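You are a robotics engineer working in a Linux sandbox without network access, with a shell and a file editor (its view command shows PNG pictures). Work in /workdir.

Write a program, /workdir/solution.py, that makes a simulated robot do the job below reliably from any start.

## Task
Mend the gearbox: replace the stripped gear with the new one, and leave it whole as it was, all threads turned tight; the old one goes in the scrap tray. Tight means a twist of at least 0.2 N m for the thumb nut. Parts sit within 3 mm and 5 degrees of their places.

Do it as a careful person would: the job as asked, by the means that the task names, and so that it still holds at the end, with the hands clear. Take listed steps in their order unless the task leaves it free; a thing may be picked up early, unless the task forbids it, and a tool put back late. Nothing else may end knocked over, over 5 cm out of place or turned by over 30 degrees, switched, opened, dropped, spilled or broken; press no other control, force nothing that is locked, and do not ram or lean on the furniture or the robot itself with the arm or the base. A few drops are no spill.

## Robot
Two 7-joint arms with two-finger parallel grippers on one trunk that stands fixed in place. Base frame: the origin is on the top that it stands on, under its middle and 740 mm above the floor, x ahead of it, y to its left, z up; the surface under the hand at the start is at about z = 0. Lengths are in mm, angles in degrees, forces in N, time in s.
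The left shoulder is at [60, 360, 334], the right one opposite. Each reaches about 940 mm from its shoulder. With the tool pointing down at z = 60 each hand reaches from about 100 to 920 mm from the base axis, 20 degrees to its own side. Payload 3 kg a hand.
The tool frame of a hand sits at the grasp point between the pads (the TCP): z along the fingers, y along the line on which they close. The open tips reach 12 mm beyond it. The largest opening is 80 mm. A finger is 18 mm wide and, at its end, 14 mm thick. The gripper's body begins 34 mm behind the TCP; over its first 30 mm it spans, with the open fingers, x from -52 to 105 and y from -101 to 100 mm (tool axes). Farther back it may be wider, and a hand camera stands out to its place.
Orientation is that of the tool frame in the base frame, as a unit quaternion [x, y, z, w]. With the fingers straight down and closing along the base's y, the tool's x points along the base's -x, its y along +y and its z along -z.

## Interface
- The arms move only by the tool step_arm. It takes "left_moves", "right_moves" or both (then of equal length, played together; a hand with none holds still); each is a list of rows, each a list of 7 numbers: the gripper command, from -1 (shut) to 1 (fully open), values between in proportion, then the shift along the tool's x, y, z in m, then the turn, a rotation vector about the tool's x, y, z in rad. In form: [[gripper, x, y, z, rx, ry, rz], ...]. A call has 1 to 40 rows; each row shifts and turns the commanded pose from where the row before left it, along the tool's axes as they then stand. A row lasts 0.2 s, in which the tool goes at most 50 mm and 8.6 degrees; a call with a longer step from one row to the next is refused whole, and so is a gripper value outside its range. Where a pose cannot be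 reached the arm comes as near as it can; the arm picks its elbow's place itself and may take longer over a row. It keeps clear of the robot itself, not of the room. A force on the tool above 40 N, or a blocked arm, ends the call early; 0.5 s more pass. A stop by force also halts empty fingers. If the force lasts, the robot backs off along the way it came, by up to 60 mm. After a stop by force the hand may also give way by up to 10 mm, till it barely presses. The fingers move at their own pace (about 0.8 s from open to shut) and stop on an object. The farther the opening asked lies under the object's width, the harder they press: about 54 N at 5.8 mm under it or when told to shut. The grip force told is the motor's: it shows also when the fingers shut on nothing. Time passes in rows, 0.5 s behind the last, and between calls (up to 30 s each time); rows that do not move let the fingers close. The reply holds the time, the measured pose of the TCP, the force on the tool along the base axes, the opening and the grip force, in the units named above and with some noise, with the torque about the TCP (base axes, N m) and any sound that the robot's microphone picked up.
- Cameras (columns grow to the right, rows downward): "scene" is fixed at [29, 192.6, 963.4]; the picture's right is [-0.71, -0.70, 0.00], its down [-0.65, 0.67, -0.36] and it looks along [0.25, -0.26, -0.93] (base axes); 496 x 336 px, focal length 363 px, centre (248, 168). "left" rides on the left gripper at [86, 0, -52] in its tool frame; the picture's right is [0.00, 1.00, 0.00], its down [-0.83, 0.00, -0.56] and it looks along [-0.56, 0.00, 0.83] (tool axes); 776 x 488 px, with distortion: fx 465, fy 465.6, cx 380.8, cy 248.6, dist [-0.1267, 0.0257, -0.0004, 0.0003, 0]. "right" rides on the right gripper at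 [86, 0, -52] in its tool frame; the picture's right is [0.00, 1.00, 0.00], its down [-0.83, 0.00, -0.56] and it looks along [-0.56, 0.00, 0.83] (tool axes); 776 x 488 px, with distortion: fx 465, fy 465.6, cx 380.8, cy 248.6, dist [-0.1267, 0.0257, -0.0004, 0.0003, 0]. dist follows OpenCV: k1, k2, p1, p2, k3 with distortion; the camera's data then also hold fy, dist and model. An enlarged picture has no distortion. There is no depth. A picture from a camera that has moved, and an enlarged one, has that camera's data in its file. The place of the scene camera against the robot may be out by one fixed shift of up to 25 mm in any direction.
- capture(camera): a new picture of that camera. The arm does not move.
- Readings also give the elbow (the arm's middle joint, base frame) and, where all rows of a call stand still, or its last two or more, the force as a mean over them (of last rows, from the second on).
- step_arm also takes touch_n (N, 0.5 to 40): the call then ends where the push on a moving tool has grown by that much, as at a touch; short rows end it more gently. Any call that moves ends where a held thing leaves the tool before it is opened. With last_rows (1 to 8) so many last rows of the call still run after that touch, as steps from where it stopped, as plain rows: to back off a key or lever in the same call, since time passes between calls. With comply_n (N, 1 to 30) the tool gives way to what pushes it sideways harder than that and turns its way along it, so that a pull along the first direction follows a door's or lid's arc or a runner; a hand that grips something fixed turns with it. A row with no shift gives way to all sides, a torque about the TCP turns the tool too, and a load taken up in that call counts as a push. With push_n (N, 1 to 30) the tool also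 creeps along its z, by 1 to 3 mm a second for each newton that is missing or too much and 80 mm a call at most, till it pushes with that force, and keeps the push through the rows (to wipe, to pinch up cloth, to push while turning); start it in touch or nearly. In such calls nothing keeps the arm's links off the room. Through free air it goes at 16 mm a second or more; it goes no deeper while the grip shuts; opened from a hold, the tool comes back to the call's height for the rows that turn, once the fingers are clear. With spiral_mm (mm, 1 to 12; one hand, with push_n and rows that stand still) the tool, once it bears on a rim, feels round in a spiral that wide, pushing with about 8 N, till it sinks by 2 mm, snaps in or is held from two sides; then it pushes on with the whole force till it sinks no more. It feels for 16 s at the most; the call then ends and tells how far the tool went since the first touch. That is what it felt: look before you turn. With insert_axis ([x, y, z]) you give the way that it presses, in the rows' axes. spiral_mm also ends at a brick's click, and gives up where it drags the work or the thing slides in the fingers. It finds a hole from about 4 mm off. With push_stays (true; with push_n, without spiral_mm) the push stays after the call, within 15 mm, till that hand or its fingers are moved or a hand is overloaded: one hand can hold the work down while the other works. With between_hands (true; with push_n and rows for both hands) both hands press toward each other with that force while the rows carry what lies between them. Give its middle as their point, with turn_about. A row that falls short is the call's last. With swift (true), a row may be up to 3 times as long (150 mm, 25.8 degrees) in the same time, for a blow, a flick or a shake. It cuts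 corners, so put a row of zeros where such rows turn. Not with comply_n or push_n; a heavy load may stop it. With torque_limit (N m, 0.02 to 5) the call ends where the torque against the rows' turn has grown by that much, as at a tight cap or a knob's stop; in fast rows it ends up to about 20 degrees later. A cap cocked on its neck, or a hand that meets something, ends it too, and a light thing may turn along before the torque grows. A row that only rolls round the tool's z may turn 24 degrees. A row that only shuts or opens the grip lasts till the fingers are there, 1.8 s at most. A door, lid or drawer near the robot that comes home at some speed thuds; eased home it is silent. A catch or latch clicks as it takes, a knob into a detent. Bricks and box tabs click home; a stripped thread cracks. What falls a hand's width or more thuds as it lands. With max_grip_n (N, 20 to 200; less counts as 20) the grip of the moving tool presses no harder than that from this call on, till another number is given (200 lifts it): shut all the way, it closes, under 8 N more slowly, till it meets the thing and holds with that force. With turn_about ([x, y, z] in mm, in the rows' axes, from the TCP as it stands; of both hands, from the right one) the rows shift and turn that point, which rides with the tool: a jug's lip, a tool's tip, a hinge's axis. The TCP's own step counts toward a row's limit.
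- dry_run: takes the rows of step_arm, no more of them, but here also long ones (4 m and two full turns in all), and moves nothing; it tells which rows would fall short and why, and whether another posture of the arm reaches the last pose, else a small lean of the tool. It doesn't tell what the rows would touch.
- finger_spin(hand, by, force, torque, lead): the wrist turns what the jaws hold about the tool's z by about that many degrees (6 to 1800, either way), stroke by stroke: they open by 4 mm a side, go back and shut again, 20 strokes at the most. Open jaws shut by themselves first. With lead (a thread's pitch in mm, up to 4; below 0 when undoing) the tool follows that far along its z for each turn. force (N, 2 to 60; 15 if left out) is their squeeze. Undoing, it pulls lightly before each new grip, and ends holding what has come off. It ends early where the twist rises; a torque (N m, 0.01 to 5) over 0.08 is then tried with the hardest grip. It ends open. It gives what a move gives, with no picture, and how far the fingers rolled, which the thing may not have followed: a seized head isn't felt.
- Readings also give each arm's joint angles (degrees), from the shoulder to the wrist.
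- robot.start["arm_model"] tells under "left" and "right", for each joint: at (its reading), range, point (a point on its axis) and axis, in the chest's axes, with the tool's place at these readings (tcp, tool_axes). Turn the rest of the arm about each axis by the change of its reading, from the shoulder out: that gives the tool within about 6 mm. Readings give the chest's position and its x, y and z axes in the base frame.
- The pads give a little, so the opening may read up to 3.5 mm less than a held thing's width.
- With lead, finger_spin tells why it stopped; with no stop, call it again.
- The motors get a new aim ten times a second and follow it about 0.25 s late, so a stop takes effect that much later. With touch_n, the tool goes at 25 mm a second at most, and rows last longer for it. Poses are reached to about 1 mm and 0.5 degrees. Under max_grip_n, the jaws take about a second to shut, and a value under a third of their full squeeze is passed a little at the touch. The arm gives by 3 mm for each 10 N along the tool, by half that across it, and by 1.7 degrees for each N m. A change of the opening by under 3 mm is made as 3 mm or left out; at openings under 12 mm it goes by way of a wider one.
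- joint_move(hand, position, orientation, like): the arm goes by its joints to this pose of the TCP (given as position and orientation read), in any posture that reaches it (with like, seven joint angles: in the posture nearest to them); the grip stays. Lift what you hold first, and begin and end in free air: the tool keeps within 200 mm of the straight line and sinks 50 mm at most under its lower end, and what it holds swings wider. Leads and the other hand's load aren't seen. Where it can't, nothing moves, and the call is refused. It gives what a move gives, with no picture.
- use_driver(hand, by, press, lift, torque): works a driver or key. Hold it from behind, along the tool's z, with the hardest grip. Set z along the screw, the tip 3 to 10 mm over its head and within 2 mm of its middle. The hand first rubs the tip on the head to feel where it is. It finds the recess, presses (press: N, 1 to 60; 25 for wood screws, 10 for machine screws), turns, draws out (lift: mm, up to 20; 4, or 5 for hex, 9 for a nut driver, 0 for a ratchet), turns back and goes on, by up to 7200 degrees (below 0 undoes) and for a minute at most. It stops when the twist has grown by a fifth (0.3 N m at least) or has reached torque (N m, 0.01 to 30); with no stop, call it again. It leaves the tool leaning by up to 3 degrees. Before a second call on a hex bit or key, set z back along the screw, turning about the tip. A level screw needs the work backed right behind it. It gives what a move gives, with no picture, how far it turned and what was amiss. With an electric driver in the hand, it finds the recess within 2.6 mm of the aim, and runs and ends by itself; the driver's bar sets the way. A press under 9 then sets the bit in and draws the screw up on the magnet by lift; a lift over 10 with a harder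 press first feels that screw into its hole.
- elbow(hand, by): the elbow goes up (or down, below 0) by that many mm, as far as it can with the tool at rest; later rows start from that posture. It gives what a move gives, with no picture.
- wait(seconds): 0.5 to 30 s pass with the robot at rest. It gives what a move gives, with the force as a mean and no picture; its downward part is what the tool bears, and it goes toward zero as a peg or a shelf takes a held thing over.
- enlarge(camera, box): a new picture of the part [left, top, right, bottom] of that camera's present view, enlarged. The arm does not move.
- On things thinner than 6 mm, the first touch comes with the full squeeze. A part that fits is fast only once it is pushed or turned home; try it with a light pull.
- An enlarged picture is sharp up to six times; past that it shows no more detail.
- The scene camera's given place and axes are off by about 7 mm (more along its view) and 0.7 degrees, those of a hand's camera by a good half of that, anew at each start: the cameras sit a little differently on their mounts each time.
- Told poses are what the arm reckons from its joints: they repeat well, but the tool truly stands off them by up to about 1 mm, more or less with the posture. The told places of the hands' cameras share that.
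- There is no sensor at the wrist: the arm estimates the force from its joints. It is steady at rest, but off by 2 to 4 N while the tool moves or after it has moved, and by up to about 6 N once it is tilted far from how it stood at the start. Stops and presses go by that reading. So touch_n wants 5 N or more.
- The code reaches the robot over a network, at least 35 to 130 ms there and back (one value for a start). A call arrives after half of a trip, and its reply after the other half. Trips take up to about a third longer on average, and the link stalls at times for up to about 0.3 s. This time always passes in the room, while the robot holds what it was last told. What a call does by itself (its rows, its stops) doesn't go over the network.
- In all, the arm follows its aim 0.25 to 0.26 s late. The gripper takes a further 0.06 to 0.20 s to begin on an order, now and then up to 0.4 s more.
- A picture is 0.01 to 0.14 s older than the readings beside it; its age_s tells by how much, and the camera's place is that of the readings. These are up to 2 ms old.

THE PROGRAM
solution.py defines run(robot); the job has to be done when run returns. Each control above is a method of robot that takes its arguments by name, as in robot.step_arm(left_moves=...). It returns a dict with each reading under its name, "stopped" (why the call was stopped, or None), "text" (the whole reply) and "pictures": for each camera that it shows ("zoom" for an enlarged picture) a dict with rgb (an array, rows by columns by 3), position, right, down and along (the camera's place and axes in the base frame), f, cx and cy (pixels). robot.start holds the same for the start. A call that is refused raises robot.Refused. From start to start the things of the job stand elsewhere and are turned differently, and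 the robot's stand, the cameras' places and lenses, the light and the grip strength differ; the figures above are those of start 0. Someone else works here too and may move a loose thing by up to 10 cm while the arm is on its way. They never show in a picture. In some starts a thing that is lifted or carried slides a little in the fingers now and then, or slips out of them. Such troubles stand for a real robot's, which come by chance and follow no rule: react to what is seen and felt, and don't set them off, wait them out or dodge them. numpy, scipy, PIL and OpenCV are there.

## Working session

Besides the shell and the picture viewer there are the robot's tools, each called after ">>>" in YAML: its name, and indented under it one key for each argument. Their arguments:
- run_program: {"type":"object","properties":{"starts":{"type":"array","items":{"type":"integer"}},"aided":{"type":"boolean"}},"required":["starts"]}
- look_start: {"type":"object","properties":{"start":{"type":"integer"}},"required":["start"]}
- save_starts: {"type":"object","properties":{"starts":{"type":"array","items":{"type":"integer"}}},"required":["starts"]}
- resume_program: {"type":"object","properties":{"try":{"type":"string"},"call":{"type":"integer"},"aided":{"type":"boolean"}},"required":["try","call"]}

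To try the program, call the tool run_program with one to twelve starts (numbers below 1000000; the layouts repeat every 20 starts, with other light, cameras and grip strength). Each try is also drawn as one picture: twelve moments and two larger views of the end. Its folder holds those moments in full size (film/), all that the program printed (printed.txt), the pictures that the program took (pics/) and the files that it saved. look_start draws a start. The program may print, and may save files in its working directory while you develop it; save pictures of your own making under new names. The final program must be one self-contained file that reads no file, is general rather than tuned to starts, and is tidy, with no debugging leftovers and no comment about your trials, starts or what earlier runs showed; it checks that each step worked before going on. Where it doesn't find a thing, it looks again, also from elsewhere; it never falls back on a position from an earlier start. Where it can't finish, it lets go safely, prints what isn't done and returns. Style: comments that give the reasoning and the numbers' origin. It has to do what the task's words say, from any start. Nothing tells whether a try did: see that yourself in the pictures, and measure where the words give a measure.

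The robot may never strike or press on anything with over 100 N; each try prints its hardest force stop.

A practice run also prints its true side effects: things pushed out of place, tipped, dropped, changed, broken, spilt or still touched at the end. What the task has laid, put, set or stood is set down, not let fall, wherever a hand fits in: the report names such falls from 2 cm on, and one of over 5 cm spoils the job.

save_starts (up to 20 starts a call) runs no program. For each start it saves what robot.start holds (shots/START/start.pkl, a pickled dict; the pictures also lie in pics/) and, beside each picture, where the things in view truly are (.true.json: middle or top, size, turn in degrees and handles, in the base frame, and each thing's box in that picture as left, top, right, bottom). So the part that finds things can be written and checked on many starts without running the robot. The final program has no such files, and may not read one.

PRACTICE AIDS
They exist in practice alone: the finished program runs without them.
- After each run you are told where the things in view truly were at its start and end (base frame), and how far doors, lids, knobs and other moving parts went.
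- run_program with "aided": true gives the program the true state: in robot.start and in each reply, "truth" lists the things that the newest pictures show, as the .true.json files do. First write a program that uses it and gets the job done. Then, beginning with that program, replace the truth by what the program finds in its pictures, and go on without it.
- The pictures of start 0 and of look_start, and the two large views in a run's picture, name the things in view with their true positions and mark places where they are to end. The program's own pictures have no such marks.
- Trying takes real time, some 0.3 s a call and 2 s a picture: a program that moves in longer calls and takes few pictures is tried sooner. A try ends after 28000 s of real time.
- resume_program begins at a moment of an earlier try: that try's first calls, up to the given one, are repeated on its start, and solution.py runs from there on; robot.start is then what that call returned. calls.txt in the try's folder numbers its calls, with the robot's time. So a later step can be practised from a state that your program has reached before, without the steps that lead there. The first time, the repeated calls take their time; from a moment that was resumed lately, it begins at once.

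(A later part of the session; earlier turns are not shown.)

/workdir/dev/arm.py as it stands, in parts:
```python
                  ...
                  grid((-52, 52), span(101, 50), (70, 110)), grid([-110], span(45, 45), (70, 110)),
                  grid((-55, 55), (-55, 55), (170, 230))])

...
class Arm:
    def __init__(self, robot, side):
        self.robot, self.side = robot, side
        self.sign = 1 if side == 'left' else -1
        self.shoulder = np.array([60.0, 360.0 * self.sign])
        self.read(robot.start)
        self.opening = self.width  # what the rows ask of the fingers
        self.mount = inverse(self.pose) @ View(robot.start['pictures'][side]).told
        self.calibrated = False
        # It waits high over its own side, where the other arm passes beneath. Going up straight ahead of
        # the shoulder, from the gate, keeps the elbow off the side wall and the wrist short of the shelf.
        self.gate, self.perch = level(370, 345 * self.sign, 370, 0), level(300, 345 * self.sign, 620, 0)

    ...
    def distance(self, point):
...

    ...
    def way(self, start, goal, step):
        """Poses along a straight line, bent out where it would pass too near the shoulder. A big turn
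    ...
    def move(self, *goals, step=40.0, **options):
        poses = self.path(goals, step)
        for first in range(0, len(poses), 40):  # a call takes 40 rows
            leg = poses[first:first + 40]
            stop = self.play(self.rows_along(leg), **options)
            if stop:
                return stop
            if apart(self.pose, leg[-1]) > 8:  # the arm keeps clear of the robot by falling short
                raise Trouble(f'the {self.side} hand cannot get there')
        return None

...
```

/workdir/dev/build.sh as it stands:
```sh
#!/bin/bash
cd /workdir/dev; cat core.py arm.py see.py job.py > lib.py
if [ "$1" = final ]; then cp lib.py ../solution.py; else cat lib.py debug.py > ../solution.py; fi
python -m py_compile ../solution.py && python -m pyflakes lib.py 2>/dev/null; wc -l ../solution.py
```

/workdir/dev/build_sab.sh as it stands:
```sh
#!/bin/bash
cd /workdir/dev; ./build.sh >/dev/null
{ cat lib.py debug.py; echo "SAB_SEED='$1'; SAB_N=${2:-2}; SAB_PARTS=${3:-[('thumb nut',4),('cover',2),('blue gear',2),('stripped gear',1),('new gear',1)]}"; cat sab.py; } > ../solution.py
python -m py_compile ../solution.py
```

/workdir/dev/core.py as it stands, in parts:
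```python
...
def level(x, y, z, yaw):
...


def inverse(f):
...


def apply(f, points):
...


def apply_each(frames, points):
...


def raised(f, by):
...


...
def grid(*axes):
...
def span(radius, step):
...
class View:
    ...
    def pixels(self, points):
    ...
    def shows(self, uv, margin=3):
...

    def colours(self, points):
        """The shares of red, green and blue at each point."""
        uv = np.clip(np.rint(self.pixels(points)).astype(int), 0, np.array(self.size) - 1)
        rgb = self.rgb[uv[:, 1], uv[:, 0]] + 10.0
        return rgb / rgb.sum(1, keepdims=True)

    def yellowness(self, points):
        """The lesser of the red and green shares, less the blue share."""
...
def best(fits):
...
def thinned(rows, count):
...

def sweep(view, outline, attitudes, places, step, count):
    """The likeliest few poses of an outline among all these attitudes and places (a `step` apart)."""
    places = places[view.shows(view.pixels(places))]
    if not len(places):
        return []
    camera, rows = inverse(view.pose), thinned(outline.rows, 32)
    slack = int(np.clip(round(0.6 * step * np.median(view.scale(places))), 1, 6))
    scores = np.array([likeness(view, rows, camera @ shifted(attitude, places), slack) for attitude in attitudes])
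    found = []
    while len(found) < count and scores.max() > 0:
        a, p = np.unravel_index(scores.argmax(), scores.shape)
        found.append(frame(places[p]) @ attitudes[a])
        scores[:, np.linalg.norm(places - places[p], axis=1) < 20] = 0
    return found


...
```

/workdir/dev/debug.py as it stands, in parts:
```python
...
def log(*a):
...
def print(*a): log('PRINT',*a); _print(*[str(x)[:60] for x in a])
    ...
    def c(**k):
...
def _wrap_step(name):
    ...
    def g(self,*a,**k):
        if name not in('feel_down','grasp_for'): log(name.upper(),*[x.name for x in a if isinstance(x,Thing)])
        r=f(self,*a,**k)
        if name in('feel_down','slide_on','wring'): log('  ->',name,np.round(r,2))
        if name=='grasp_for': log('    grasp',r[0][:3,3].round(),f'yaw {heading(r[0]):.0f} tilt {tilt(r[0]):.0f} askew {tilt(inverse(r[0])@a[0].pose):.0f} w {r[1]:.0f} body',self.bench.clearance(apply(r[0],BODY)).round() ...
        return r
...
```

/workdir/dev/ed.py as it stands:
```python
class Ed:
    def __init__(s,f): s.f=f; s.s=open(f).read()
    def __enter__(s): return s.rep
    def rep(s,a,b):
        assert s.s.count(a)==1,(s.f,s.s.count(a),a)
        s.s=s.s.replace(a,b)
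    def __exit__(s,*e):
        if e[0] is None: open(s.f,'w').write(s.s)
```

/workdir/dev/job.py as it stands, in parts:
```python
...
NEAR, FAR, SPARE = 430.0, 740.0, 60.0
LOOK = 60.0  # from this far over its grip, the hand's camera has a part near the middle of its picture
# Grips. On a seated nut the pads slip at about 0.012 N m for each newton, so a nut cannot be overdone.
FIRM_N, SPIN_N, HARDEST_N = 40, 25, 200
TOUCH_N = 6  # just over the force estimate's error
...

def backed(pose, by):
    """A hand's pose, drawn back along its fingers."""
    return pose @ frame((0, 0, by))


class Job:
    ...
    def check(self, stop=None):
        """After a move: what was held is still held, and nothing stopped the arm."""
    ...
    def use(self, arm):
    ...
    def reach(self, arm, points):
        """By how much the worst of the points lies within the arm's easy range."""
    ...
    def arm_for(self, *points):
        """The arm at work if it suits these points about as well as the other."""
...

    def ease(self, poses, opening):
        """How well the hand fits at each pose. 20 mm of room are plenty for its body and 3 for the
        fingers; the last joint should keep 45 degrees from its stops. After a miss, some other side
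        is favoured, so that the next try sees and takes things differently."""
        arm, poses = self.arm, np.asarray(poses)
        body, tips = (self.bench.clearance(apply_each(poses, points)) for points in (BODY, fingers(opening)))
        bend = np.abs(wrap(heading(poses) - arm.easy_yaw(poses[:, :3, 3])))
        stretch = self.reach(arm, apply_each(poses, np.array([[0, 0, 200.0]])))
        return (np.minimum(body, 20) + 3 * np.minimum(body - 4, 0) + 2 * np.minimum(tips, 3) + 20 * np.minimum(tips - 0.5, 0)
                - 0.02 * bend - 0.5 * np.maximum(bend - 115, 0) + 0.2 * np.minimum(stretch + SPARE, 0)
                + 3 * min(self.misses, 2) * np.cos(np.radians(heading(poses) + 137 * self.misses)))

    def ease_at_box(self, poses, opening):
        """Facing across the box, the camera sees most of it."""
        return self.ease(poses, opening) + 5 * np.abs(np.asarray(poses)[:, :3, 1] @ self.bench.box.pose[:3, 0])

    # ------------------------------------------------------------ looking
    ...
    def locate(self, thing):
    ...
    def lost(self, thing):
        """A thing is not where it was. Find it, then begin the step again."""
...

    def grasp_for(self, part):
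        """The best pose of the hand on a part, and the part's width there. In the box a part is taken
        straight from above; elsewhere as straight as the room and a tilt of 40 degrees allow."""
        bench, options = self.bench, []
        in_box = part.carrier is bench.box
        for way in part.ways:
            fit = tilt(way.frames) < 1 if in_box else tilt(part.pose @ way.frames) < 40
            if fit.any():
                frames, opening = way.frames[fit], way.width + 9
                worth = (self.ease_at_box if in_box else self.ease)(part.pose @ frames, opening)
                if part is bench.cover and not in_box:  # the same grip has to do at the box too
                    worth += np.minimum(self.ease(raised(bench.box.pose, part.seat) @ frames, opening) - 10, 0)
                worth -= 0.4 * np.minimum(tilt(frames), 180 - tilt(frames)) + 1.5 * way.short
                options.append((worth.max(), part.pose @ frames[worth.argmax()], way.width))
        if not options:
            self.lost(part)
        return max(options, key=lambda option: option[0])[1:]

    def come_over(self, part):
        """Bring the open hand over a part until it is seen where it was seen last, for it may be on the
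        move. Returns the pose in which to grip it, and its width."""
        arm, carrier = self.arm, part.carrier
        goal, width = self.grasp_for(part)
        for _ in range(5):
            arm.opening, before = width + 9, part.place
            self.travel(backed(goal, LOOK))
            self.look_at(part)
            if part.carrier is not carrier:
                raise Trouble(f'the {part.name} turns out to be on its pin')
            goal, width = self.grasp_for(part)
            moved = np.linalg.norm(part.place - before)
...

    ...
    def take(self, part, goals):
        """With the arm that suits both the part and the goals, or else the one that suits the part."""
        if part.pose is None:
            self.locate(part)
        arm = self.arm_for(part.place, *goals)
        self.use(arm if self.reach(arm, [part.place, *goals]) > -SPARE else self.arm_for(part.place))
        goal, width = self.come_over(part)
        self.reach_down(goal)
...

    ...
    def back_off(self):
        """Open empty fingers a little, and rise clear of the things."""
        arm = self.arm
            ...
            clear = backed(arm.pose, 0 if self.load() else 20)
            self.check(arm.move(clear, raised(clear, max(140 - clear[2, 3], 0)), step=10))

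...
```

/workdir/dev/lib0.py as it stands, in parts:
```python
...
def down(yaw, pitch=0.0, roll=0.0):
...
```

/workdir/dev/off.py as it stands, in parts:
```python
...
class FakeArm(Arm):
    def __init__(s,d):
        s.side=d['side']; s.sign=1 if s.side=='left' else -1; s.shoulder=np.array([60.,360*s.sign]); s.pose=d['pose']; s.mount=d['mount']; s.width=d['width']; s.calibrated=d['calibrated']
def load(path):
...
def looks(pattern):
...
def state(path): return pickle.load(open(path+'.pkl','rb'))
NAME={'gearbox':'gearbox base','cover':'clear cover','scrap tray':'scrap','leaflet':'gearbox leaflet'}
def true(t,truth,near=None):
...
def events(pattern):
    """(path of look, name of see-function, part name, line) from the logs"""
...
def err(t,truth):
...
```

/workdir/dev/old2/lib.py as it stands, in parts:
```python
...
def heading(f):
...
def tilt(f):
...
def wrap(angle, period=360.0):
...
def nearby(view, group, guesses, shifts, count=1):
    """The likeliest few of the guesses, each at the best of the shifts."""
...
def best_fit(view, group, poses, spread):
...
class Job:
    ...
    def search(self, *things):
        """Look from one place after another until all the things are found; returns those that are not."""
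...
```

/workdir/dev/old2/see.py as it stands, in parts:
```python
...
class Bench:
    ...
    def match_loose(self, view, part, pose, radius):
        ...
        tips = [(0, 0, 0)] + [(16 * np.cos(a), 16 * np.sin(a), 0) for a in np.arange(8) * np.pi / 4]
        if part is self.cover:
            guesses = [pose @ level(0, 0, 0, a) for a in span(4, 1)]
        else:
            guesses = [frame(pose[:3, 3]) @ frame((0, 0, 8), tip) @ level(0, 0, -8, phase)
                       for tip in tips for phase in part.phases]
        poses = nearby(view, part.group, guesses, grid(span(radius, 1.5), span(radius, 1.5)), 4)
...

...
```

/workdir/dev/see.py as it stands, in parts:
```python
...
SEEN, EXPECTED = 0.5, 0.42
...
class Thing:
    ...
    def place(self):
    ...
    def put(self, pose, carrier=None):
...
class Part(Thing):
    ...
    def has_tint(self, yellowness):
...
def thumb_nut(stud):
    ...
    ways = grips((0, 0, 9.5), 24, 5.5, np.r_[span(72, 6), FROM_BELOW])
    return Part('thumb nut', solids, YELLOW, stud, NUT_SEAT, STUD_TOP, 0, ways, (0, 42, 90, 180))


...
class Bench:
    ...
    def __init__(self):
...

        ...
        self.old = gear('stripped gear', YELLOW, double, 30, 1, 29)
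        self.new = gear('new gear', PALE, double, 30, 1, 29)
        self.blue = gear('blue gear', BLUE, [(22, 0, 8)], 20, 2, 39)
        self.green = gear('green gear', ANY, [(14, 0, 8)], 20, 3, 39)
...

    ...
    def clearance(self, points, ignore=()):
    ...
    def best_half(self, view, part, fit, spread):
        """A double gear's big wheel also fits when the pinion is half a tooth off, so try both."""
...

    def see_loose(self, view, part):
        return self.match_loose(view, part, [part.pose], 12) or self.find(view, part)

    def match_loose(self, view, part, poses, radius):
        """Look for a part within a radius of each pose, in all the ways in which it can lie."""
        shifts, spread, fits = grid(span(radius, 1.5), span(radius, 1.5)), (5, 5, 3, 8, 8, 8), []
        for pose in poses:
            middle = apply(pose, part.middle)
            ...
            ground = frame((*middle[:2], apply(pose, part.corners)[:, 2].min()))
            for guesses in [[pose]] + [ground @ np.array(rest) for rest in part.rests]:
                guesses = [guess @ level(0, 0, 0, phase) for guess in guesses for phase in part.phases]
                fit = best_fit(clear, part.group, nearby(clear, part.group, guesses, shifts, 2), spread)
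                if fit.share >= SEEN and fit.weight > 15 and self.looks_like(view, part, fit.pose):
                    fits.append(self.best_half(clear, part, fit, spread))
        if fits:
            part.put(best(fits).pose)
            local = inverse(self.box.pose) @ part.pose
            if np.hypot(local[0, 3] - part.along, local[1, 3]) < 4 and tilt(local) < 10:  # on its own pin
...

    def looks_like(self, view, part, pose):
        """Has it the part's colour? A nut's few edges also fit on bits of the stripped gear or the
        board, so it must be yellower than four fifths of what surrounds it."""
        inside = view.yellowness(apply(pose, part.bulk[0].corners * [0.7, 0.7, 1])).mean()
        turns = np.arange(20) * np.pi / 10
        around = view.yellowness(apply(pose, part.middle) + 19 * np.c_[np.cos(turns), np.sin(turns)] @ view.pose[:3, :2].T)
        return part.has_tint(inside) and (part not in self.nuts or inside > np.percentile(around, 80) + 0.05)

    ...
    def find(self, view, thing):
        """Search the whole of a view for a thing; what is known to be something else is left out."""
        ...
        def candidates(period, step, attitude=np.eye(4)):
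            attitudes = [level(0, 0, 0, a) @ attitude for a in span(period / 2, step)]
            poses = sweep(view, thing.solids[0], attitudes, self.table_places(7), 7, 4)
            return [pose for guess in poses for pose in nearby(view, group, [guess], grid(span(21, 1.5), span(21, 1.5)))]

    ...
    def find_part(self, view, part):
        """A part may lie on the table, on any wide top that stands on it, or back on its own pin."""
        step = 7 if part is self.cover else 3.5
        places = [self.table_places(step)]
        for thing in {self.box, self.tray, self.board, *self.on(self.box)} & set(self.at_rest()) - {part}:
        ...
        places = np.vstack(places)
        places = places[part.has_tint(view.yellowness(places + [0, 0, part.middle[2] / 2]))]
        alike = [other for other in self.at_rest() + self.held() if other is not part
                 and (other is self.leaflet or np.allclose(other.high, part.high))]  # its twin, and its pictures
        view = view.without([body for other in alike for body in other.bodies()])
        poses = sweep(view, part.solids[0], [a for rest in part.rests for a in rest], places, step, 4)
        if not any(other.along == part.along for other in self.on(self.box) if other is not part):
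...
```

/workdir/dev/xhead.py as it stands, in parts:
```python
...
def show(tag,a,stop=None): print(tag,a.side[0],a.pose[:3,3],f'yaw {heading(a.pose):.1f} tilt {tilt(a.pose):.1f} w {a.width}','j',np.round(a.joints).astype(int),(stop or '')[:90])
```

View /workdir/dev/v.png

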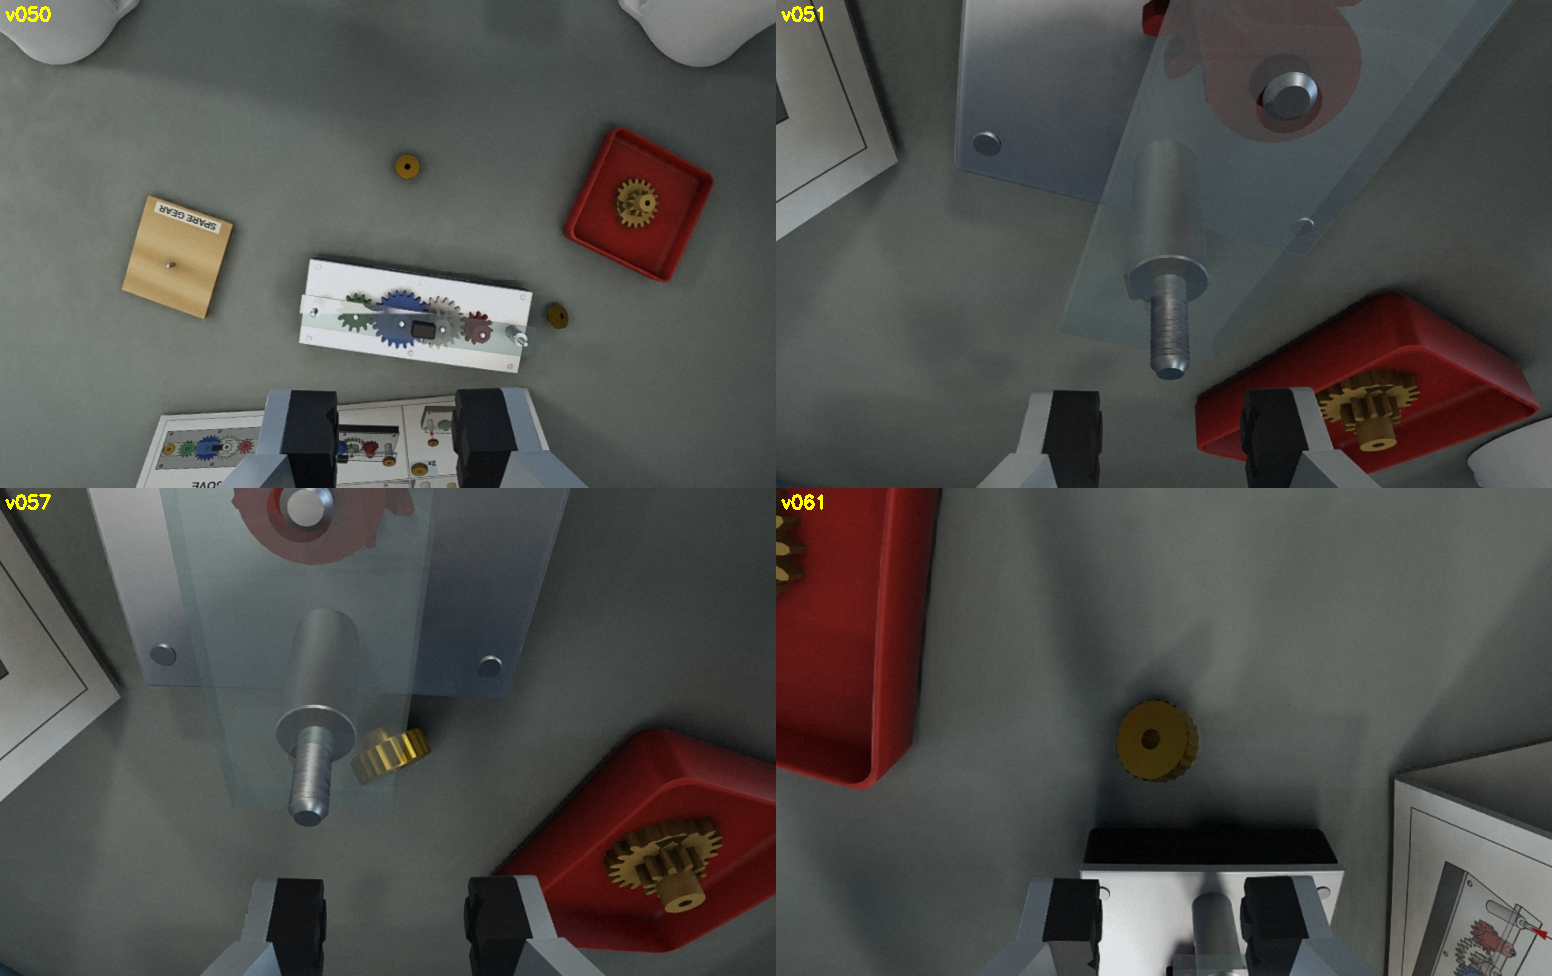

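```bash
cd /workdir/dev; cat > t46.py <<'E'
from off import *
import collections
R=collections.defaultdict(list)
for p in list(looks('035*'))+list(looks('034*'))+list(looks('027*')):
    d=state(p)
    t=[x for x in d['truth'] if x['name']=='clear cover']
    if not t or not d['calibrated'] or d['state'][-3][1]=='hand' or d['pose'][2,3]<250: continue
    b,v,arm,truth=load(p); t=t[0]
    pose=level(*(np.array(t['centre'])-[0,0,9.5]),t['yaw'])
    pts=apply(pose,grid(-2.4+span(5,5),span(2,2),[15]))
    if not v.shows(v.pixels(pts)).all(): continue
    def br(pts):
        uv=np.clip(np.rint(v.pixels(pts)).astype(int),0,np.array(v.size)-1); return v.rgb[uv[:,1],uv[:,0]].max(1).astype(float)
    a=np.arange(20)*np.pi/10
    ring_=apply(pose,(-2.4,0,10))+20*np.c_[np.cos(a),np.sin(a)]@v.pose[:3,:2].T
    h=np.median(br(pts)); R[p.split('/')[-2]].append((h,h/np.median(v.rgb.max(2)),h/np.median(br(ring_)),h/np.percentile(br(ring_),20)))
for k,a in R.items(): print(k,len(a),np.max(a,0),np.median(a,0))
E
python t46.py
```

```text
035_start0 5 [64.    0.47  0.48  0.57] [56.    0.46  0.47  0.53]
035_start1 5 [72.    0.47  0.52  0.62] [55.    0.4   0.46  0.54]
035_start10 7 [66.    0.45  0.5   0.54] [41.    0.28  0.33  0.35]
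035_start11 15 [87.    0.58  0.54  0.61] [65.    0.58  0.53  0.59]
035_start12 3 [56.    0.38  0.45  0.54] [52.    0.35  0.44  0.49]
035_start13 10 [58.    0.55  0.56  0.68] [53.    0.53  0.48  0.6 ]
035_start3 7 [70.    0.49  0.55  0.59] [41.    0.28  0.33  0.36]
035_start5 18 [87.    0.54  0.58  0.81] [65.5   0.39  0.44  0.53]
034_start12 5 [51.    0.36  0.48  0.57] [49.    0.35  0.44  0.52]
034_start15 3 [65.    0.49  0.51  0.55] [45.    0.44  0.42  0.47]
034_start16 5 [35.    0.34  0.39  0.46] [31.    0.3   0.35  0.42]
034_start17 3 [80.    0.61  0.52  0.62] [74.    0.6   0.51  0.62]
034_start2 3 [65.    0.51  0.56  0.63] [61.    0.48  0.47  0.51]
034_start4 4 [81.    0.53  0.59  0.7 ] [80.    0.5   0.52  0.61]
034_start6 3 [36.    0.32  0.38  0.42] [35.    0.31  0.37  0.41]
034_start7 6 [99.    0.65  0.7   0.9 ] [82.    0.64  0.61  0.8 ]
034_start8 3 [57.    0.44  0.46  0.56] [55.    0.43  0.42  0.56]
034_start9 4 [70.    0.53  0.57  0.7 ] [65.    0.53  0.56  0.64]
027_start0 3 [64.    0.47  0.48  0.56] [61.    0.47  0.47  0.55]
027_start1 3 [55.    0.4   0.47  0.52] [51.    0.4   0.43  0.52]
027_start12 4 [52.    0.35  0.47  0.51] [49.5   0.34  0.45  0.5 ]
027_start15 5 [65.    0.49  0.5   0.54] [49.    0.45  0.48  0.53]
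027_start16 2 [36.    0.3   0.39  0.47] [35.    0.3   0.39  0.45]
027_start17 6 [84.    0.59  0.55  0.73] [74.    0.56  0.52  0.62]
027_start18 3 [85.    0.48  0.52  0.6 ] [80.    0.48  0.46  0.54]
027_start19 3 [92.    0.59  0.6   0.67] [87.    0.58  0.56  0.64]
027_start3 3 [71.    0.5   0.54  0.58] [69.    0.5   0.5   0.56]
027_start6 3 [39.    0.33  0.38  0.42] [37.    0.33  0.37  0.42]
027_start9 6 [68.    0.59  0.57  0.66] [60.    0.53  0.54  0.59]
```

```bash
cd /workdir/dev; python - <<'E'
from ed import Ed
with Ed('core.py') as rep:
    rep('''    def colours(self, points):
        """The shares of red, green and blue at each point."""
        uv = np.clip(np.rint(self.pixels(points)).astype(int), 0, np.array(self.size) - 1)
        rgb = self.rgb[uv[:, 1], uv[:, 0]] + 10.0
        return rgb / rgb.sum(1, keepdims=True)
''','''    def sample(self, points):
        uv = np.clip(np.rint(self.pixels(points)).astype(int), 0, np.array(self.size) - 1)
        return self.rgb[uv[..., 1], uv[..., 0]]

    def around(self, points):
        """Points on a ring round each point, 19 mm off it in the picture: clear of a nut or a handle."""
        turns = np.arange(20) * np.pi / 10
        return points[..., None, :] + 19 * np.c_[np.cos(turns), np.sin(turns)] @ self.pose[:3, :2].T

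    def dark_at(self, points):
        """Black plastic has at most 0.7 of the brightness of what is round it, even in glare."""
        return self.sample(points).max(-1) < 0.75 * np.median(self.sample(self.around(points)).max(-1), axis=-1)

    def colours(self, points):
        """The shares of red, green and blue at each point."""
        rgb = self.sample(points) + 10.0
        return rgb / rgb.sum(1, keepdims=True)
''')
    rep('''def sweep(view, outline, attitudes, places, step, count):
    """The likeliest few poses of an outline among all these attitudes and places (a `step` apart)."""''',
'''def sweep(view, outlines, attitudes, places, step, count):
    """The likeliest few poses of some solids among all these attitudes and places (a `step` apart)."""''')
    rep("camera, rows = inverse(view.pose), thinned(outline.rows, 32)","camera, rows = inverse(view.pose), np.vstack([thinned(outline.rows, 32) for outline in outlines])")
with Ed('see.py') as rep:
    rep('''        """Has it the part's colour? A nut's few edges also fit on bits of the stripped gear or the
        board, so it must be yellower than four fifths of what surrounds it."""
        inside = view.yellowness(apply(pose, part.bulk[0].corners * [0.7, 0.7, 1])).mean()
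        turns = np.arange(20) * np.pi / 10
        around = view.yellowness(apply(pose, part.middle) + 19 * np.c_[np.cos(turns), np.sin(turns)] @ view.pose[:3, :2].T)
''','''        """Has it the part's colour? The clear cover's long edges fit on any straight edge, so its black
        handle must show. A nut's few edges also fit on bits of the stripped gear or the board, so it
        must be yellower than four fifths of what surrounds it."""
        if part is self.cover:
            return view.dark_at(apply(pose @ part.grip, grid(span(7, 7), span(3, 3), [-5]))).mean() > 0.7
        inside = view.yellowness(apply(pose, part.bulk[0].corners * [0.7, 0.7, 1])).mean()
        around = view.yellowness(view.around(apply(pose, part.middle)))
''')
    rep("poses = sweep(view, thing.solids[0], attitudes","poses = sweep(view, thing.solids[:1], attitudes")
    rep('''        step = 7 if part is self.cover else 3.5
''','''        step = 3.5
''')
    rep('''        places = places[part.has_tint(view.yellowness(places + [0, 0, part.middle[2] / 2]))]
''','''        if part is self.cover:
            places, outlines = places[view.dark_at(places + [0, 0, 15])], part.solids[:2]
        else:
            places, outlines = places[part.has_tint(view.yellowness(places + [0, 0, part.middle[2] / 2]))], part.solids[:1]
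''')
    rep("poses = sweep(view, part.solids[0], [a","poses = sweep(view, outlines, [a")
E
./build.sh; cat > t47.py <<'E'
from off import *
import multiprocessing as mp, time
ev=[e for e in events(sys.argv[1]) if e[1] in('find','see_loose') and e[2]=='cover']
ev=[e for e in ev if e[1]=='find' or 'cov' in e[3].split('s [')[-1]]
def one(e):
    b,v,arm,truth=load(e[0]); c=b.cover; t0=time.process_time()
    c.put(None); ok=b.find(v,c); t=true(c,truth,np.zeros(3))
    vis=None if t is None else bool(v.shows(v.pixels(np.array([t['centre']],float)))[0])
    return e[0][-16:],'vis',vis,ok,(err(c,truth) if t else c.place.round()) if ok else '',round(time.process_time()-t0,1),round(arm.pose[2,3])
with mp.Pool(2) as P:
    for r in P.imap(one,ev[::int(sys.argv[2])]): print(*r)
E
time python t47.py '035*' 2
```

```text
1638 ../solution.py
/035_start1/v025 vis True True (array([-0.5, -0.2, -5.2]), np.float64(0.4), 3.9, 7) 7.1 411
/035_start1/v027 vis True True (array([ 1.2,  3.4, -6.5]), np.float64(-0.4), 4.5, 7) 5.8 300
035_start10/v043 vis False False  5.1 380
035_start10/v047 vis False False  5.7 80
035_start10/v049 vis False False  5.5 80
035_start10/v051 vis False False  6.8 80
035_start10/v053 vis True True (array([ 2.1,  6.5, -2.5]), np.float64(-178.0), 8.2, 0) 4.6 79
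035_start10/v057 vis False False  6.0 380
035_start10/v059 vis False False  6.0 79
035_start10/v061 vis True True (array([-1.5,  3.8, -2.1]), np.float64(1.6), 9.3, 0) 4.1 78
035_start10/v070 vis False False  4.0 78
035_start10/v072 vis True False  6.1 300
035_start10/v074 vis True True (array([ 3.4, -2.6,  1.3]), np.float64(-0.1), 2.1, 0) 5.9 410
035_start10/v076 vis False False  5.9 299
035_start10/v078 vis True False  6.8 300
035_start11/v024 vis True True (array([0.1, 0.3, 0.8]), np.float64(-0.7), 9.7, 0) 5.0 379
035_start11/v026 vis True True (array([ 0.2, -0.9,  0.6]), np.float64(-0.6), 7.9, 0) 5.9 410
035_start11/v028 vis False False  6.2 80
035_start11/v030 vis True False  7.1 80
035_start11/v032 vis True True (array([-0.9, -0. ,  1.6]), np.float64(-0.8), 10.3, 0) 5.0 380
035_start11/v034 vis True True (array([ 0.4,  0.3, -0.3]), np.float64(-0.9), 0.7, 0) 5.4 80
035_start11/v036 vis True True (array([0.2, 0.2, 1.2]), np.float64(-0.7), 9.8, 0) 4.8 379
035_start11/v038 vis True True (array([ 2.6, -1.3, -1.3]), np.float64(-0.8), 10.7, 0) 6.3 300
035_start11/v040 vis True True (array([ 2.4, -1.1, -1.4]), np.float64(-0.7), 11.3, 0) 6.0 301
035_start11/v042 vis False False  7.2 80
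035_start11/v044 vis True True (array([-0.2, -0.5,  0.2]), np.float64(-0.8), 0.4, 0) 6.4 300
035_start11/v046 vis True True (array([ 0.8, -0.5,  0.8]), np.float64(-0.6), 7.9, 0) 6.4 410
035_start11/v048 vis True True (array([-0. , -0.9,  0.4]), np.float64(-0.7), 0.6, 0) 6.4 300
035_start12/v024 vis True False  6.2 410
035_start12/v028 vis True True (array([0.7, 0.8, 0.5]), np.float64(0.3), 0.8, 0) 5.7 80
/035_start3/v022 vis True True (array([ 2.3,  1.4, -0.2]), np.float64(0.4), 9.1, 0) 6.6 410
/035_start3/v024 vis True True (array([ 2.7, -0.5,  0.1]), np.float64(0.2), 7.5, 0) 6.1 300
/035_start3/v027 vis True False  5.7 410
/035_start3/v029 vis True True (array([ 1.9, -0.7,  0.4]), np.float64(-0.0), 8.9, 0) 6.0 300
/035_start3/v033 vis False False  5.4 77
/035_start3/v035 vis False False  5.3 82
/035_start3/v037 vis True True (array([2.9, 0.2, 0.3]), np.float64(0.2), 7.1, 0) 5.7 300
/035_start3/v039 vis False False  4.1 80
/035_start3/v041 vis False False  5.3 80
/035_start5/v043 vis True True (array([ 0.1,  1.2, -1. ]), np.float64(-0.6), 3.8, 0) 6.2 410
/035_start5/v045 vis True True (array([ 1.2, -0. , -1. ]), np.float64(-0.5), 4.1, 0) 5.6 410
/035_start5/v047 vis False True (array([109.4,  62.5,  -0.8]), np.float64(178.3), 10.1, 0) 6.3 80
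/035_start5/v052 vis True True (array([0.7, 0.7, 0.1]), np.float64(-1.2), 4.6, 0) 6.8 380
/035_start5/v054 vis True True (array([1.2, 3.8, 2.9]), np.float64(-0.1), 3.2, 0) 6.2 299
/035_start5/v056 vis False False  0.3 81
/035_start5/v058 vis True True (array([1.1, 3.6, 2.5]), np.float64(-0.3), 3.1, 0) 7.1 300
/035_start5/v060 vis True True (array([-2.3, -1. , -3.4]), np.float64(-1.8), 2.9, 0) 5.3 80
/035_start5/v062 vis True True (array([ 1.2, -0.8,  2.6]), np.float64(0.3), 2.9, 0) 6.6 300
/035_start5/v064 vis True True (array([-0.9,  4.7, -1.7]), np.float64(-176.4), 4.3, 0) 5.3 80
real	2m34.887s
user	5m2.918s
sys	0m1.954s
```

```bash
cd /workdir/dev; cp lib.py libA.py; python - <<'E'
from ed import Ed
with Ed('see.py') as rep:
    rep('''        """Look for a part within a radius of each pose, in all the ways in which it can lie."""
        shifts, spread, fits = grid(span(radius, 1.5), span(radius, 1.5)), (5, 5, 3, 8, 8, 8), []
''','''        """Look for a part within a radius of each pose, in all the ways in which it can rest. That it
        leans in some other way needs clearly better evidence."""
        shifts, fits = grid(span(radius, 1.5), span(radius, 1.5)), []
        firm, free = (5, 5, 3, 0.2, 0.2, 8), (5, 5, 3, 8, 8, 8)
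''')
    rep('''            for guesses in [[pose]] + [ground @ np.array(rest) for rest in part.rests]:
                guesses = [guess @ level(0, 0, 0, phase) for guess in guesses for phase in part.phases]
                fit = best_fit(clear, part.group, nearby(clear, part.group, guesses, shifts, 2), spread)
                if fit.share >= SEEN and fit.weight > 15 and self.looks_like(view, part, fit.pose):
                    fits.append(self.best_half(clear, part, fit, spread))
        if fits:
            part.put(best(fits).pose)
''','''            for guesses, spreads in [([pose], [free])] + [(ground @ np.array(rest), [firm, free]) for rest in part.rests]:
                guesses = [guess @ level(0, 0, 0, phase) for guess in guesses for phase in part.phases]
                guesses = nearby(clear, part.group, guesses, shifts, 2)
                for spread in spreads:
                    fit = best_fit(clear, part.group, guesses, spread)
                    if fit.share >= SEEN and fit.weight > 15 and self.looks_like(view, part, fit.pose):
                        fit = self.best_half(clear, part, fit, spread)
                        fits.append(fit._replace(weight=fit.weight * (1 if spread is firm else 0.85)))
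        if fits:
            part.put(best(fits).pose)
''')
E
./build.sh; cp lib.py libB.py; cat > t48.py <<'E'
import sys,importlib,pickle
sys.modules['lib']=importlib.import_module(sys.argv[1])
from off import *
ev=[e for p in sys.argv[2].split(',') for e in events(p) if e[1] in('find','see_loose') and e[2] in ('cover','thumb nut','blue gear','new gear','stripped gear')]
out={}
for e in ev[::int(sys.argv[3])]:
    b,v,arm,truth=load(e[0])
    if not arm.calibrated: continue
    c=[p for p in b.parts if p.name==e[2] and p.carrier is None]
    if not c: continue
    m=re.search(r'at \[\s*(\S+)\s+(\S+)\s+(\S+?)\s*\]',e[3]); at=np.array([float(x) for x in m.groups()]) if m else np.zeros(3)
    c=min(c,key=lambda p:-1 if p.pose is None else np.linalg.norm(p.place-at))
    ok=b.find(v,c) if e[1]=='find' or c.pose is None else b.see_loose(v,c)
    t=true(c,truth) if ok else None
    out[e[0],e[1],e[2]]=(ok,None if t is None else (np.linalg.norm(c.place-t['centre']),float(tilt(c.pose)),t.get('tilt') or 0,wrap(heading(c.pose)-t['yaw'])),arm.pose[2,3]>200)
pickle.dump(out,open(sys.argv[1]+'.pk','wb'))
E
cat > t49.py <<'E'
import pickle,numpy as np,collections
np.set_printoptions(suppress=True,precision=1,linewidth=200)
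A,B=(pickle.load(open(f'lib{k}.pk','rb')) for k in 'AB')
for name,D in (('A',A),('B',B)):
    G=collections.defaultdict(list)
    for k,(ok,r,far) in D.items(): G[k[2],bool(far)].append(r)
    for k in sorted(G):
        a=np.array([r for r in G[k] if r]); print(name,k,len(G[k]),len(a),'pos',np.percentile(a[:,0],[50,90,100]),'tilt',np.percentile(abs(a[:,1]-a[:,2]),[50,90,100]))
for k in A:
    a,b=A[k][1],B[k][1]
    if (a is None)!=(b is None) or b and (b[0]>max(a[0]+1.5,4) or abs(b[1]-b[2])>abs(a[1]-a[2])+3 or b[0]>10): print(k[0][-16:],k[2],a and np.array(a),b and np.array(b))
E
(timeout 570 python t48.py libA '035*' 2 &  timeout 570 python t48.py libB '035*' 2; wait); python t49.py
```

```text
1643 ../solution.py
A ('blue gear', False) 9 9 pos [0.7 1.2 1.5] tilt [0.2 0.3 0.3]
A ('blue gear', True) 1 1 pos [4.1 4.1 4.1] tilt [10.1 10.1 10.1]
A ('cover', False) 43 21 pos [2.7 5.2 6.4] tilt [2.4 8.2 8.6]
A ('cover', True) 25 15 pos [2.1 4.8 5.8] tilt [3.2 7.9 8.9]
A ('new gear', False) 6 6 pos [1.1 1.4 1.5] tilt [0.2 0.3 0.3]
A ('new gear', True) 6 6 pos [ 8.1  9.6 10.4] tilt [0.7 1.3 1.6]
A ('stripped gear', False) 5 5 pos [3.3 3.5 3.7] tilt [0.2 0.2 0.2]
A ('stripped gear', True) 1 1 pos [2. 2. 2.] tilt [0.5 0.5 0.5]
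A ('thumb nut', False) 23 18 pos [1.  2.  2.5] tilt [1.3 1.7 2. ]
B ('blue gear', False) 9 9 pos [0.7 1.3 1.5] tilt [0.1 0.1 0.3]
B ('blue gear', True) 1 1 pos [4.1 4.1 4.1] tilt [10.1 10.1 10.1]
B ('cover', False) 43 21 pos [2.7 7.1 7.9] tilt [0.1 1.5 4.3]
B ('cover', True) 25 17 pos [1.4 4.7 5.8] tilt [0.  7.3 8. ]
B ('new gear', False) 6 6 pos [1.1 1.4 1.5] tilt [0.1 0.1 0.1]
B ('new gear', True) 6 6 pos [ 7.4  9.  10.1] tilt [0.  0.1 0.1]
B ('stripped gear', False) 5 5 pos [3.3 3.5 3.7] tilt [0.1 0.2 0.2]
B ('stripped gear', True) 1 1 pos [2.1 2.1 2.1] tilt [0.1 0.1 0.1]
B ('thumb nut', False) 23 18 pos [0.7 1.4 2.5] tilt [0.  0.6 2. ]
035_start10/v064 cover [4.1 8.1 0.  0.7] [  6.9   0.    0.  178.5]
035_start10/v066 cover [5.3 7.9 0.  1.1] [  7.1   0.    0.  178.4]
035_start12/v024 cover None [1.2 0.  0.  0.4]
/035_start3/v027 cover None [1.1 0.  0.  0.6]
/035_start5/v011 new gear [ 10.4   0.6   0.  143.4] [ 10.1   0.    0.  143.5]
/035_start5/v044 cover [ 4.1  3.1  0.  -1.6] [   7.8    0.     0.  -179.7]
/035_start5/v060 cover [ 4.3  2.9  0.  -1.8] [   7.9    0.     0.  -179.8]
```

```bash
cd /workdir/dev; grep -n "def apart" -A4 core.py; python - <<'E'
from ed import Ed
with Ed('arm.py') as rep:
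    rep("grid((-55, 55), (-55, 55), (170, 230))])","grid(span(55, 55), span(55, 55), (170, 230))])")
    rep('''        self.calibrated = False
''','''        self.calibrated = False
        self.barred = []  # poses that it fell short of
''')
    rep('''by falling short
''','''by falling short
                self.barred.append(leg[-1])
''')
with Ed('job.py') as rep:
    rep('''near the middle of its picture
''','''near the middle of its picture
SIGHT = np.linspace((-15, 0, 14), (-86, 0, 52 + LOOK), 8)  # the camera's line of sight then, in the grip's frame
''')
    rep('''    def ease(self, poses, opening):
        """How well the hand fits at each pose. 20 mm of room are plenty for its body and 3 for the
        fingers; the last joint should keep 45 degrees from its stops. After a miss, some other side
        is favoured, so that the next try sees and takes things differently."""
        arm, poses = self.arm, np.asarray(poses)
''','''    def ease(self, poses, opening, arm=None):
        """How well the hand fits at each pose. 20 mm of room are plenty for its body and 3 for the
        fingers; the last joint should keep 45 degrees from its stops, and the wrist 30 mm from full
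        stretch. After a miss, some other side is favoured, so that the next try sees and takes things
        differently, and whatever is like a pose that the arm fell short of is shunned."""
        arm, poses = arm or self.arm, np.asarray(poses)
''')
    rep('''        stretch = self.reach(arm, apply_each(poses, np.array([[0, 0, 200.0]])))
        return (np.minimum(body, 20) + 3 * np.minimum(body - 4, 0) + 2 * np.minimum(tips, 3) + 20 * np.minimum(tips - 0.5, 0)
                - 0.02 * bend - 0.5 * np.maximum(bend - 115, 0) + 0.2 * np.minimum(stretch + SPARE, 0)
                + 3 * min(self.misses, 2) * np.cos(np.radians(heading(poses) + 137 * self.misses)))

    def ease_at_box(self, poses, opening):
        """Facing across the box, the camera sees most of it."""
        return self.ease(poses, opening) + 5 * np.abs(np.asarray(poses)[:, :3, 1] @ self.bench.box.pose[:3, 0])
''','''        wrist = arm.distance(backed(poses, 200 + LOOK)[:, :3, 3])
        worth = (np.minimum(body, 20) + 3 * np.minimum(body - 4, 0) + 2 * np.minimum(tips, 3) + 20 * np.minimum(tips - 0.5, 0)
                 - 0.02 * bend - 0.5 * np.maximum(bend - 115, 0)
                 - 0.2 * np.maximum(NEAR - SPARE - wrist, 0) - np.maximum(wrist - FAR - 30, 0)
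                 + 3 * min(self.misses, 3) * np.cos(np.radians(heading(poses) + 137 * self.misses)))
        for barred in arm.barred:
            near = np.linalg.norm(poses[:, :2, 3] - barred[:2, 3], axis=1) < 70
            worth -= 25 * near * np.maximum(1 - np.abs(wrap(heading(poses) - heading(barred))) / 90, 0)
        return worth

    def ease_at_box(self, poses, opening, arm=None):
        """Facing across the box, the camera sees most of it."""
        return self.ease(poses, opening, arm) + 5 * np.abs(np.asarray(poses)[:, :3, 1] @ self.bench.box.pose[:3, 0])
''')
    rep('''    def grasp_for(self, part):
        """The best pose of the hand on a part, and the part's width there. In the box a part is taken
        straight from above; elsewhere as straight as the room and a tilt of 40 degrees allow."""
''','''    def grasp_for(self, part, arm):
        """The best pose of a hand on a part, with the part's width there and its worth. In the box a
        part is taken straight from above; elsewhere as straight as the room and a tilt of 40 degrees
        allow, and from a side where nothing hides it."""
''')
    rep('''                frames, opening = way.frames[fit], way.width + 9
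                worth = (self.ease_at_box if in_box else self.ease)(part.pose @ frames, opening)
                if part is bench.cover and not in_box:  # the same grip has to do at the box too
                    worth += np.minimum(self.ease(raised(bench.box.pose, part.seat) @ frames, opening) - 10, 0)
                worth -= 0.4 * np.minimum(tilt(frames), 180 - tilt(frames)) + 1.5 * way.short
                options.append((worth.max(), part.pose @ frames[worth.argmax()], way.width))
        if not options:
            self.lost(part)
        return max(options, key=lambda option: option[0])[1:]
''','''                frames, opening = way.frames[fit], way.width + 9
                worth = (self.ease_at_box if in_box else self.ease)(part.pose @ frames, opening, arm)
                if not in_box:
                    worth += 0.7 * np.minimum(bench.clearance(apply_each(part.pose @ frames, SIGHT), [part]) - 12, 0)
                if part is bench.cover and not in_box:  # the same grip has to do at the box too
                    worth += np.minimum(self.ease(raised(bench.box.pose, part.seat) @ frames, opening, arm) - 10, 0)
                worth -= 0.4 * np.minimum(tilt(frames), 180 - tilt(frames)) + 1.5 * way.short
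                options.append(Grasp(part.pose @ frames[worth.argmax()], way.width, worth.max()))
        if not options:
            self.lost(part)
        return max(options, key=lambda grasp: grasp.worth)
''')
    rep('''        goal, width = self.grasp_for(part)
        for _''','''        goal, width, _ = self.grasp_for(part, arm)
        for _''')
    rep('''            goal, width = self.grasp_for(part)
''','''            goal, width, _ = self.grasp_for(part, arm)
''')
    rep('''

def backed(''','''
Grasp = namedtuple('Grasp', 'pose width worth')


def backed(''')
    rep('''        """With the arm that suits both the part and the goals, or else the one that suits the part."""
        if part.pose is None:
            self.locate(part)
        arm = self.arm_for(part.place, *goals)
        self.use(arm if self.reach(arm, [part.place, *goals]) > -SPARE else self.arm_for(part.place))
''','''        """With the arm that suits both the part and the goals, or else the one that suits the part,
        unless the other has a far better grasp on it."""
        if part.pose is None:
            self.locate(part)
        choice = self.arm_for(part.place, *goals)
        if self.reach(choice, [part.place, *goals]) < -SPARE:
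            choice = self.arm_for(part.place)
        self.use(max(self.arms, key=lambda arm: self.grasp_for(part, arm).worth + 20 * (arm is choice)))
''')
    rep('''        """Open empty fingers a little, and rise clear of the things."""''','''        """Open empty fingers a little, rise clear of the things, and point straight down."""''')
    rep('''            self.check(arm.move(clear, raised(clear, max(140 - clear[2, 3], 0)), step=10))''',
'''            high = raised(clear, max(140 - clear[2, 3], 0))
            self.check(arm.move(clear, high, level(*high[:3, 3], heading(high)), step=10))''')
with Ed('debug.py') as rep:
    rep("log('    grasp',r[0]","log('    grasp',a[1].side[0],round(r[2]),r[0]")
E
./build_sab.sh a
```

```text
72:def apart(f, g):
73-    """How much two frames differ, a degree counting as a millimetre."""
74-    return np.linalg.norm(numbers(inverse(f) @ g))
75-
76-
```

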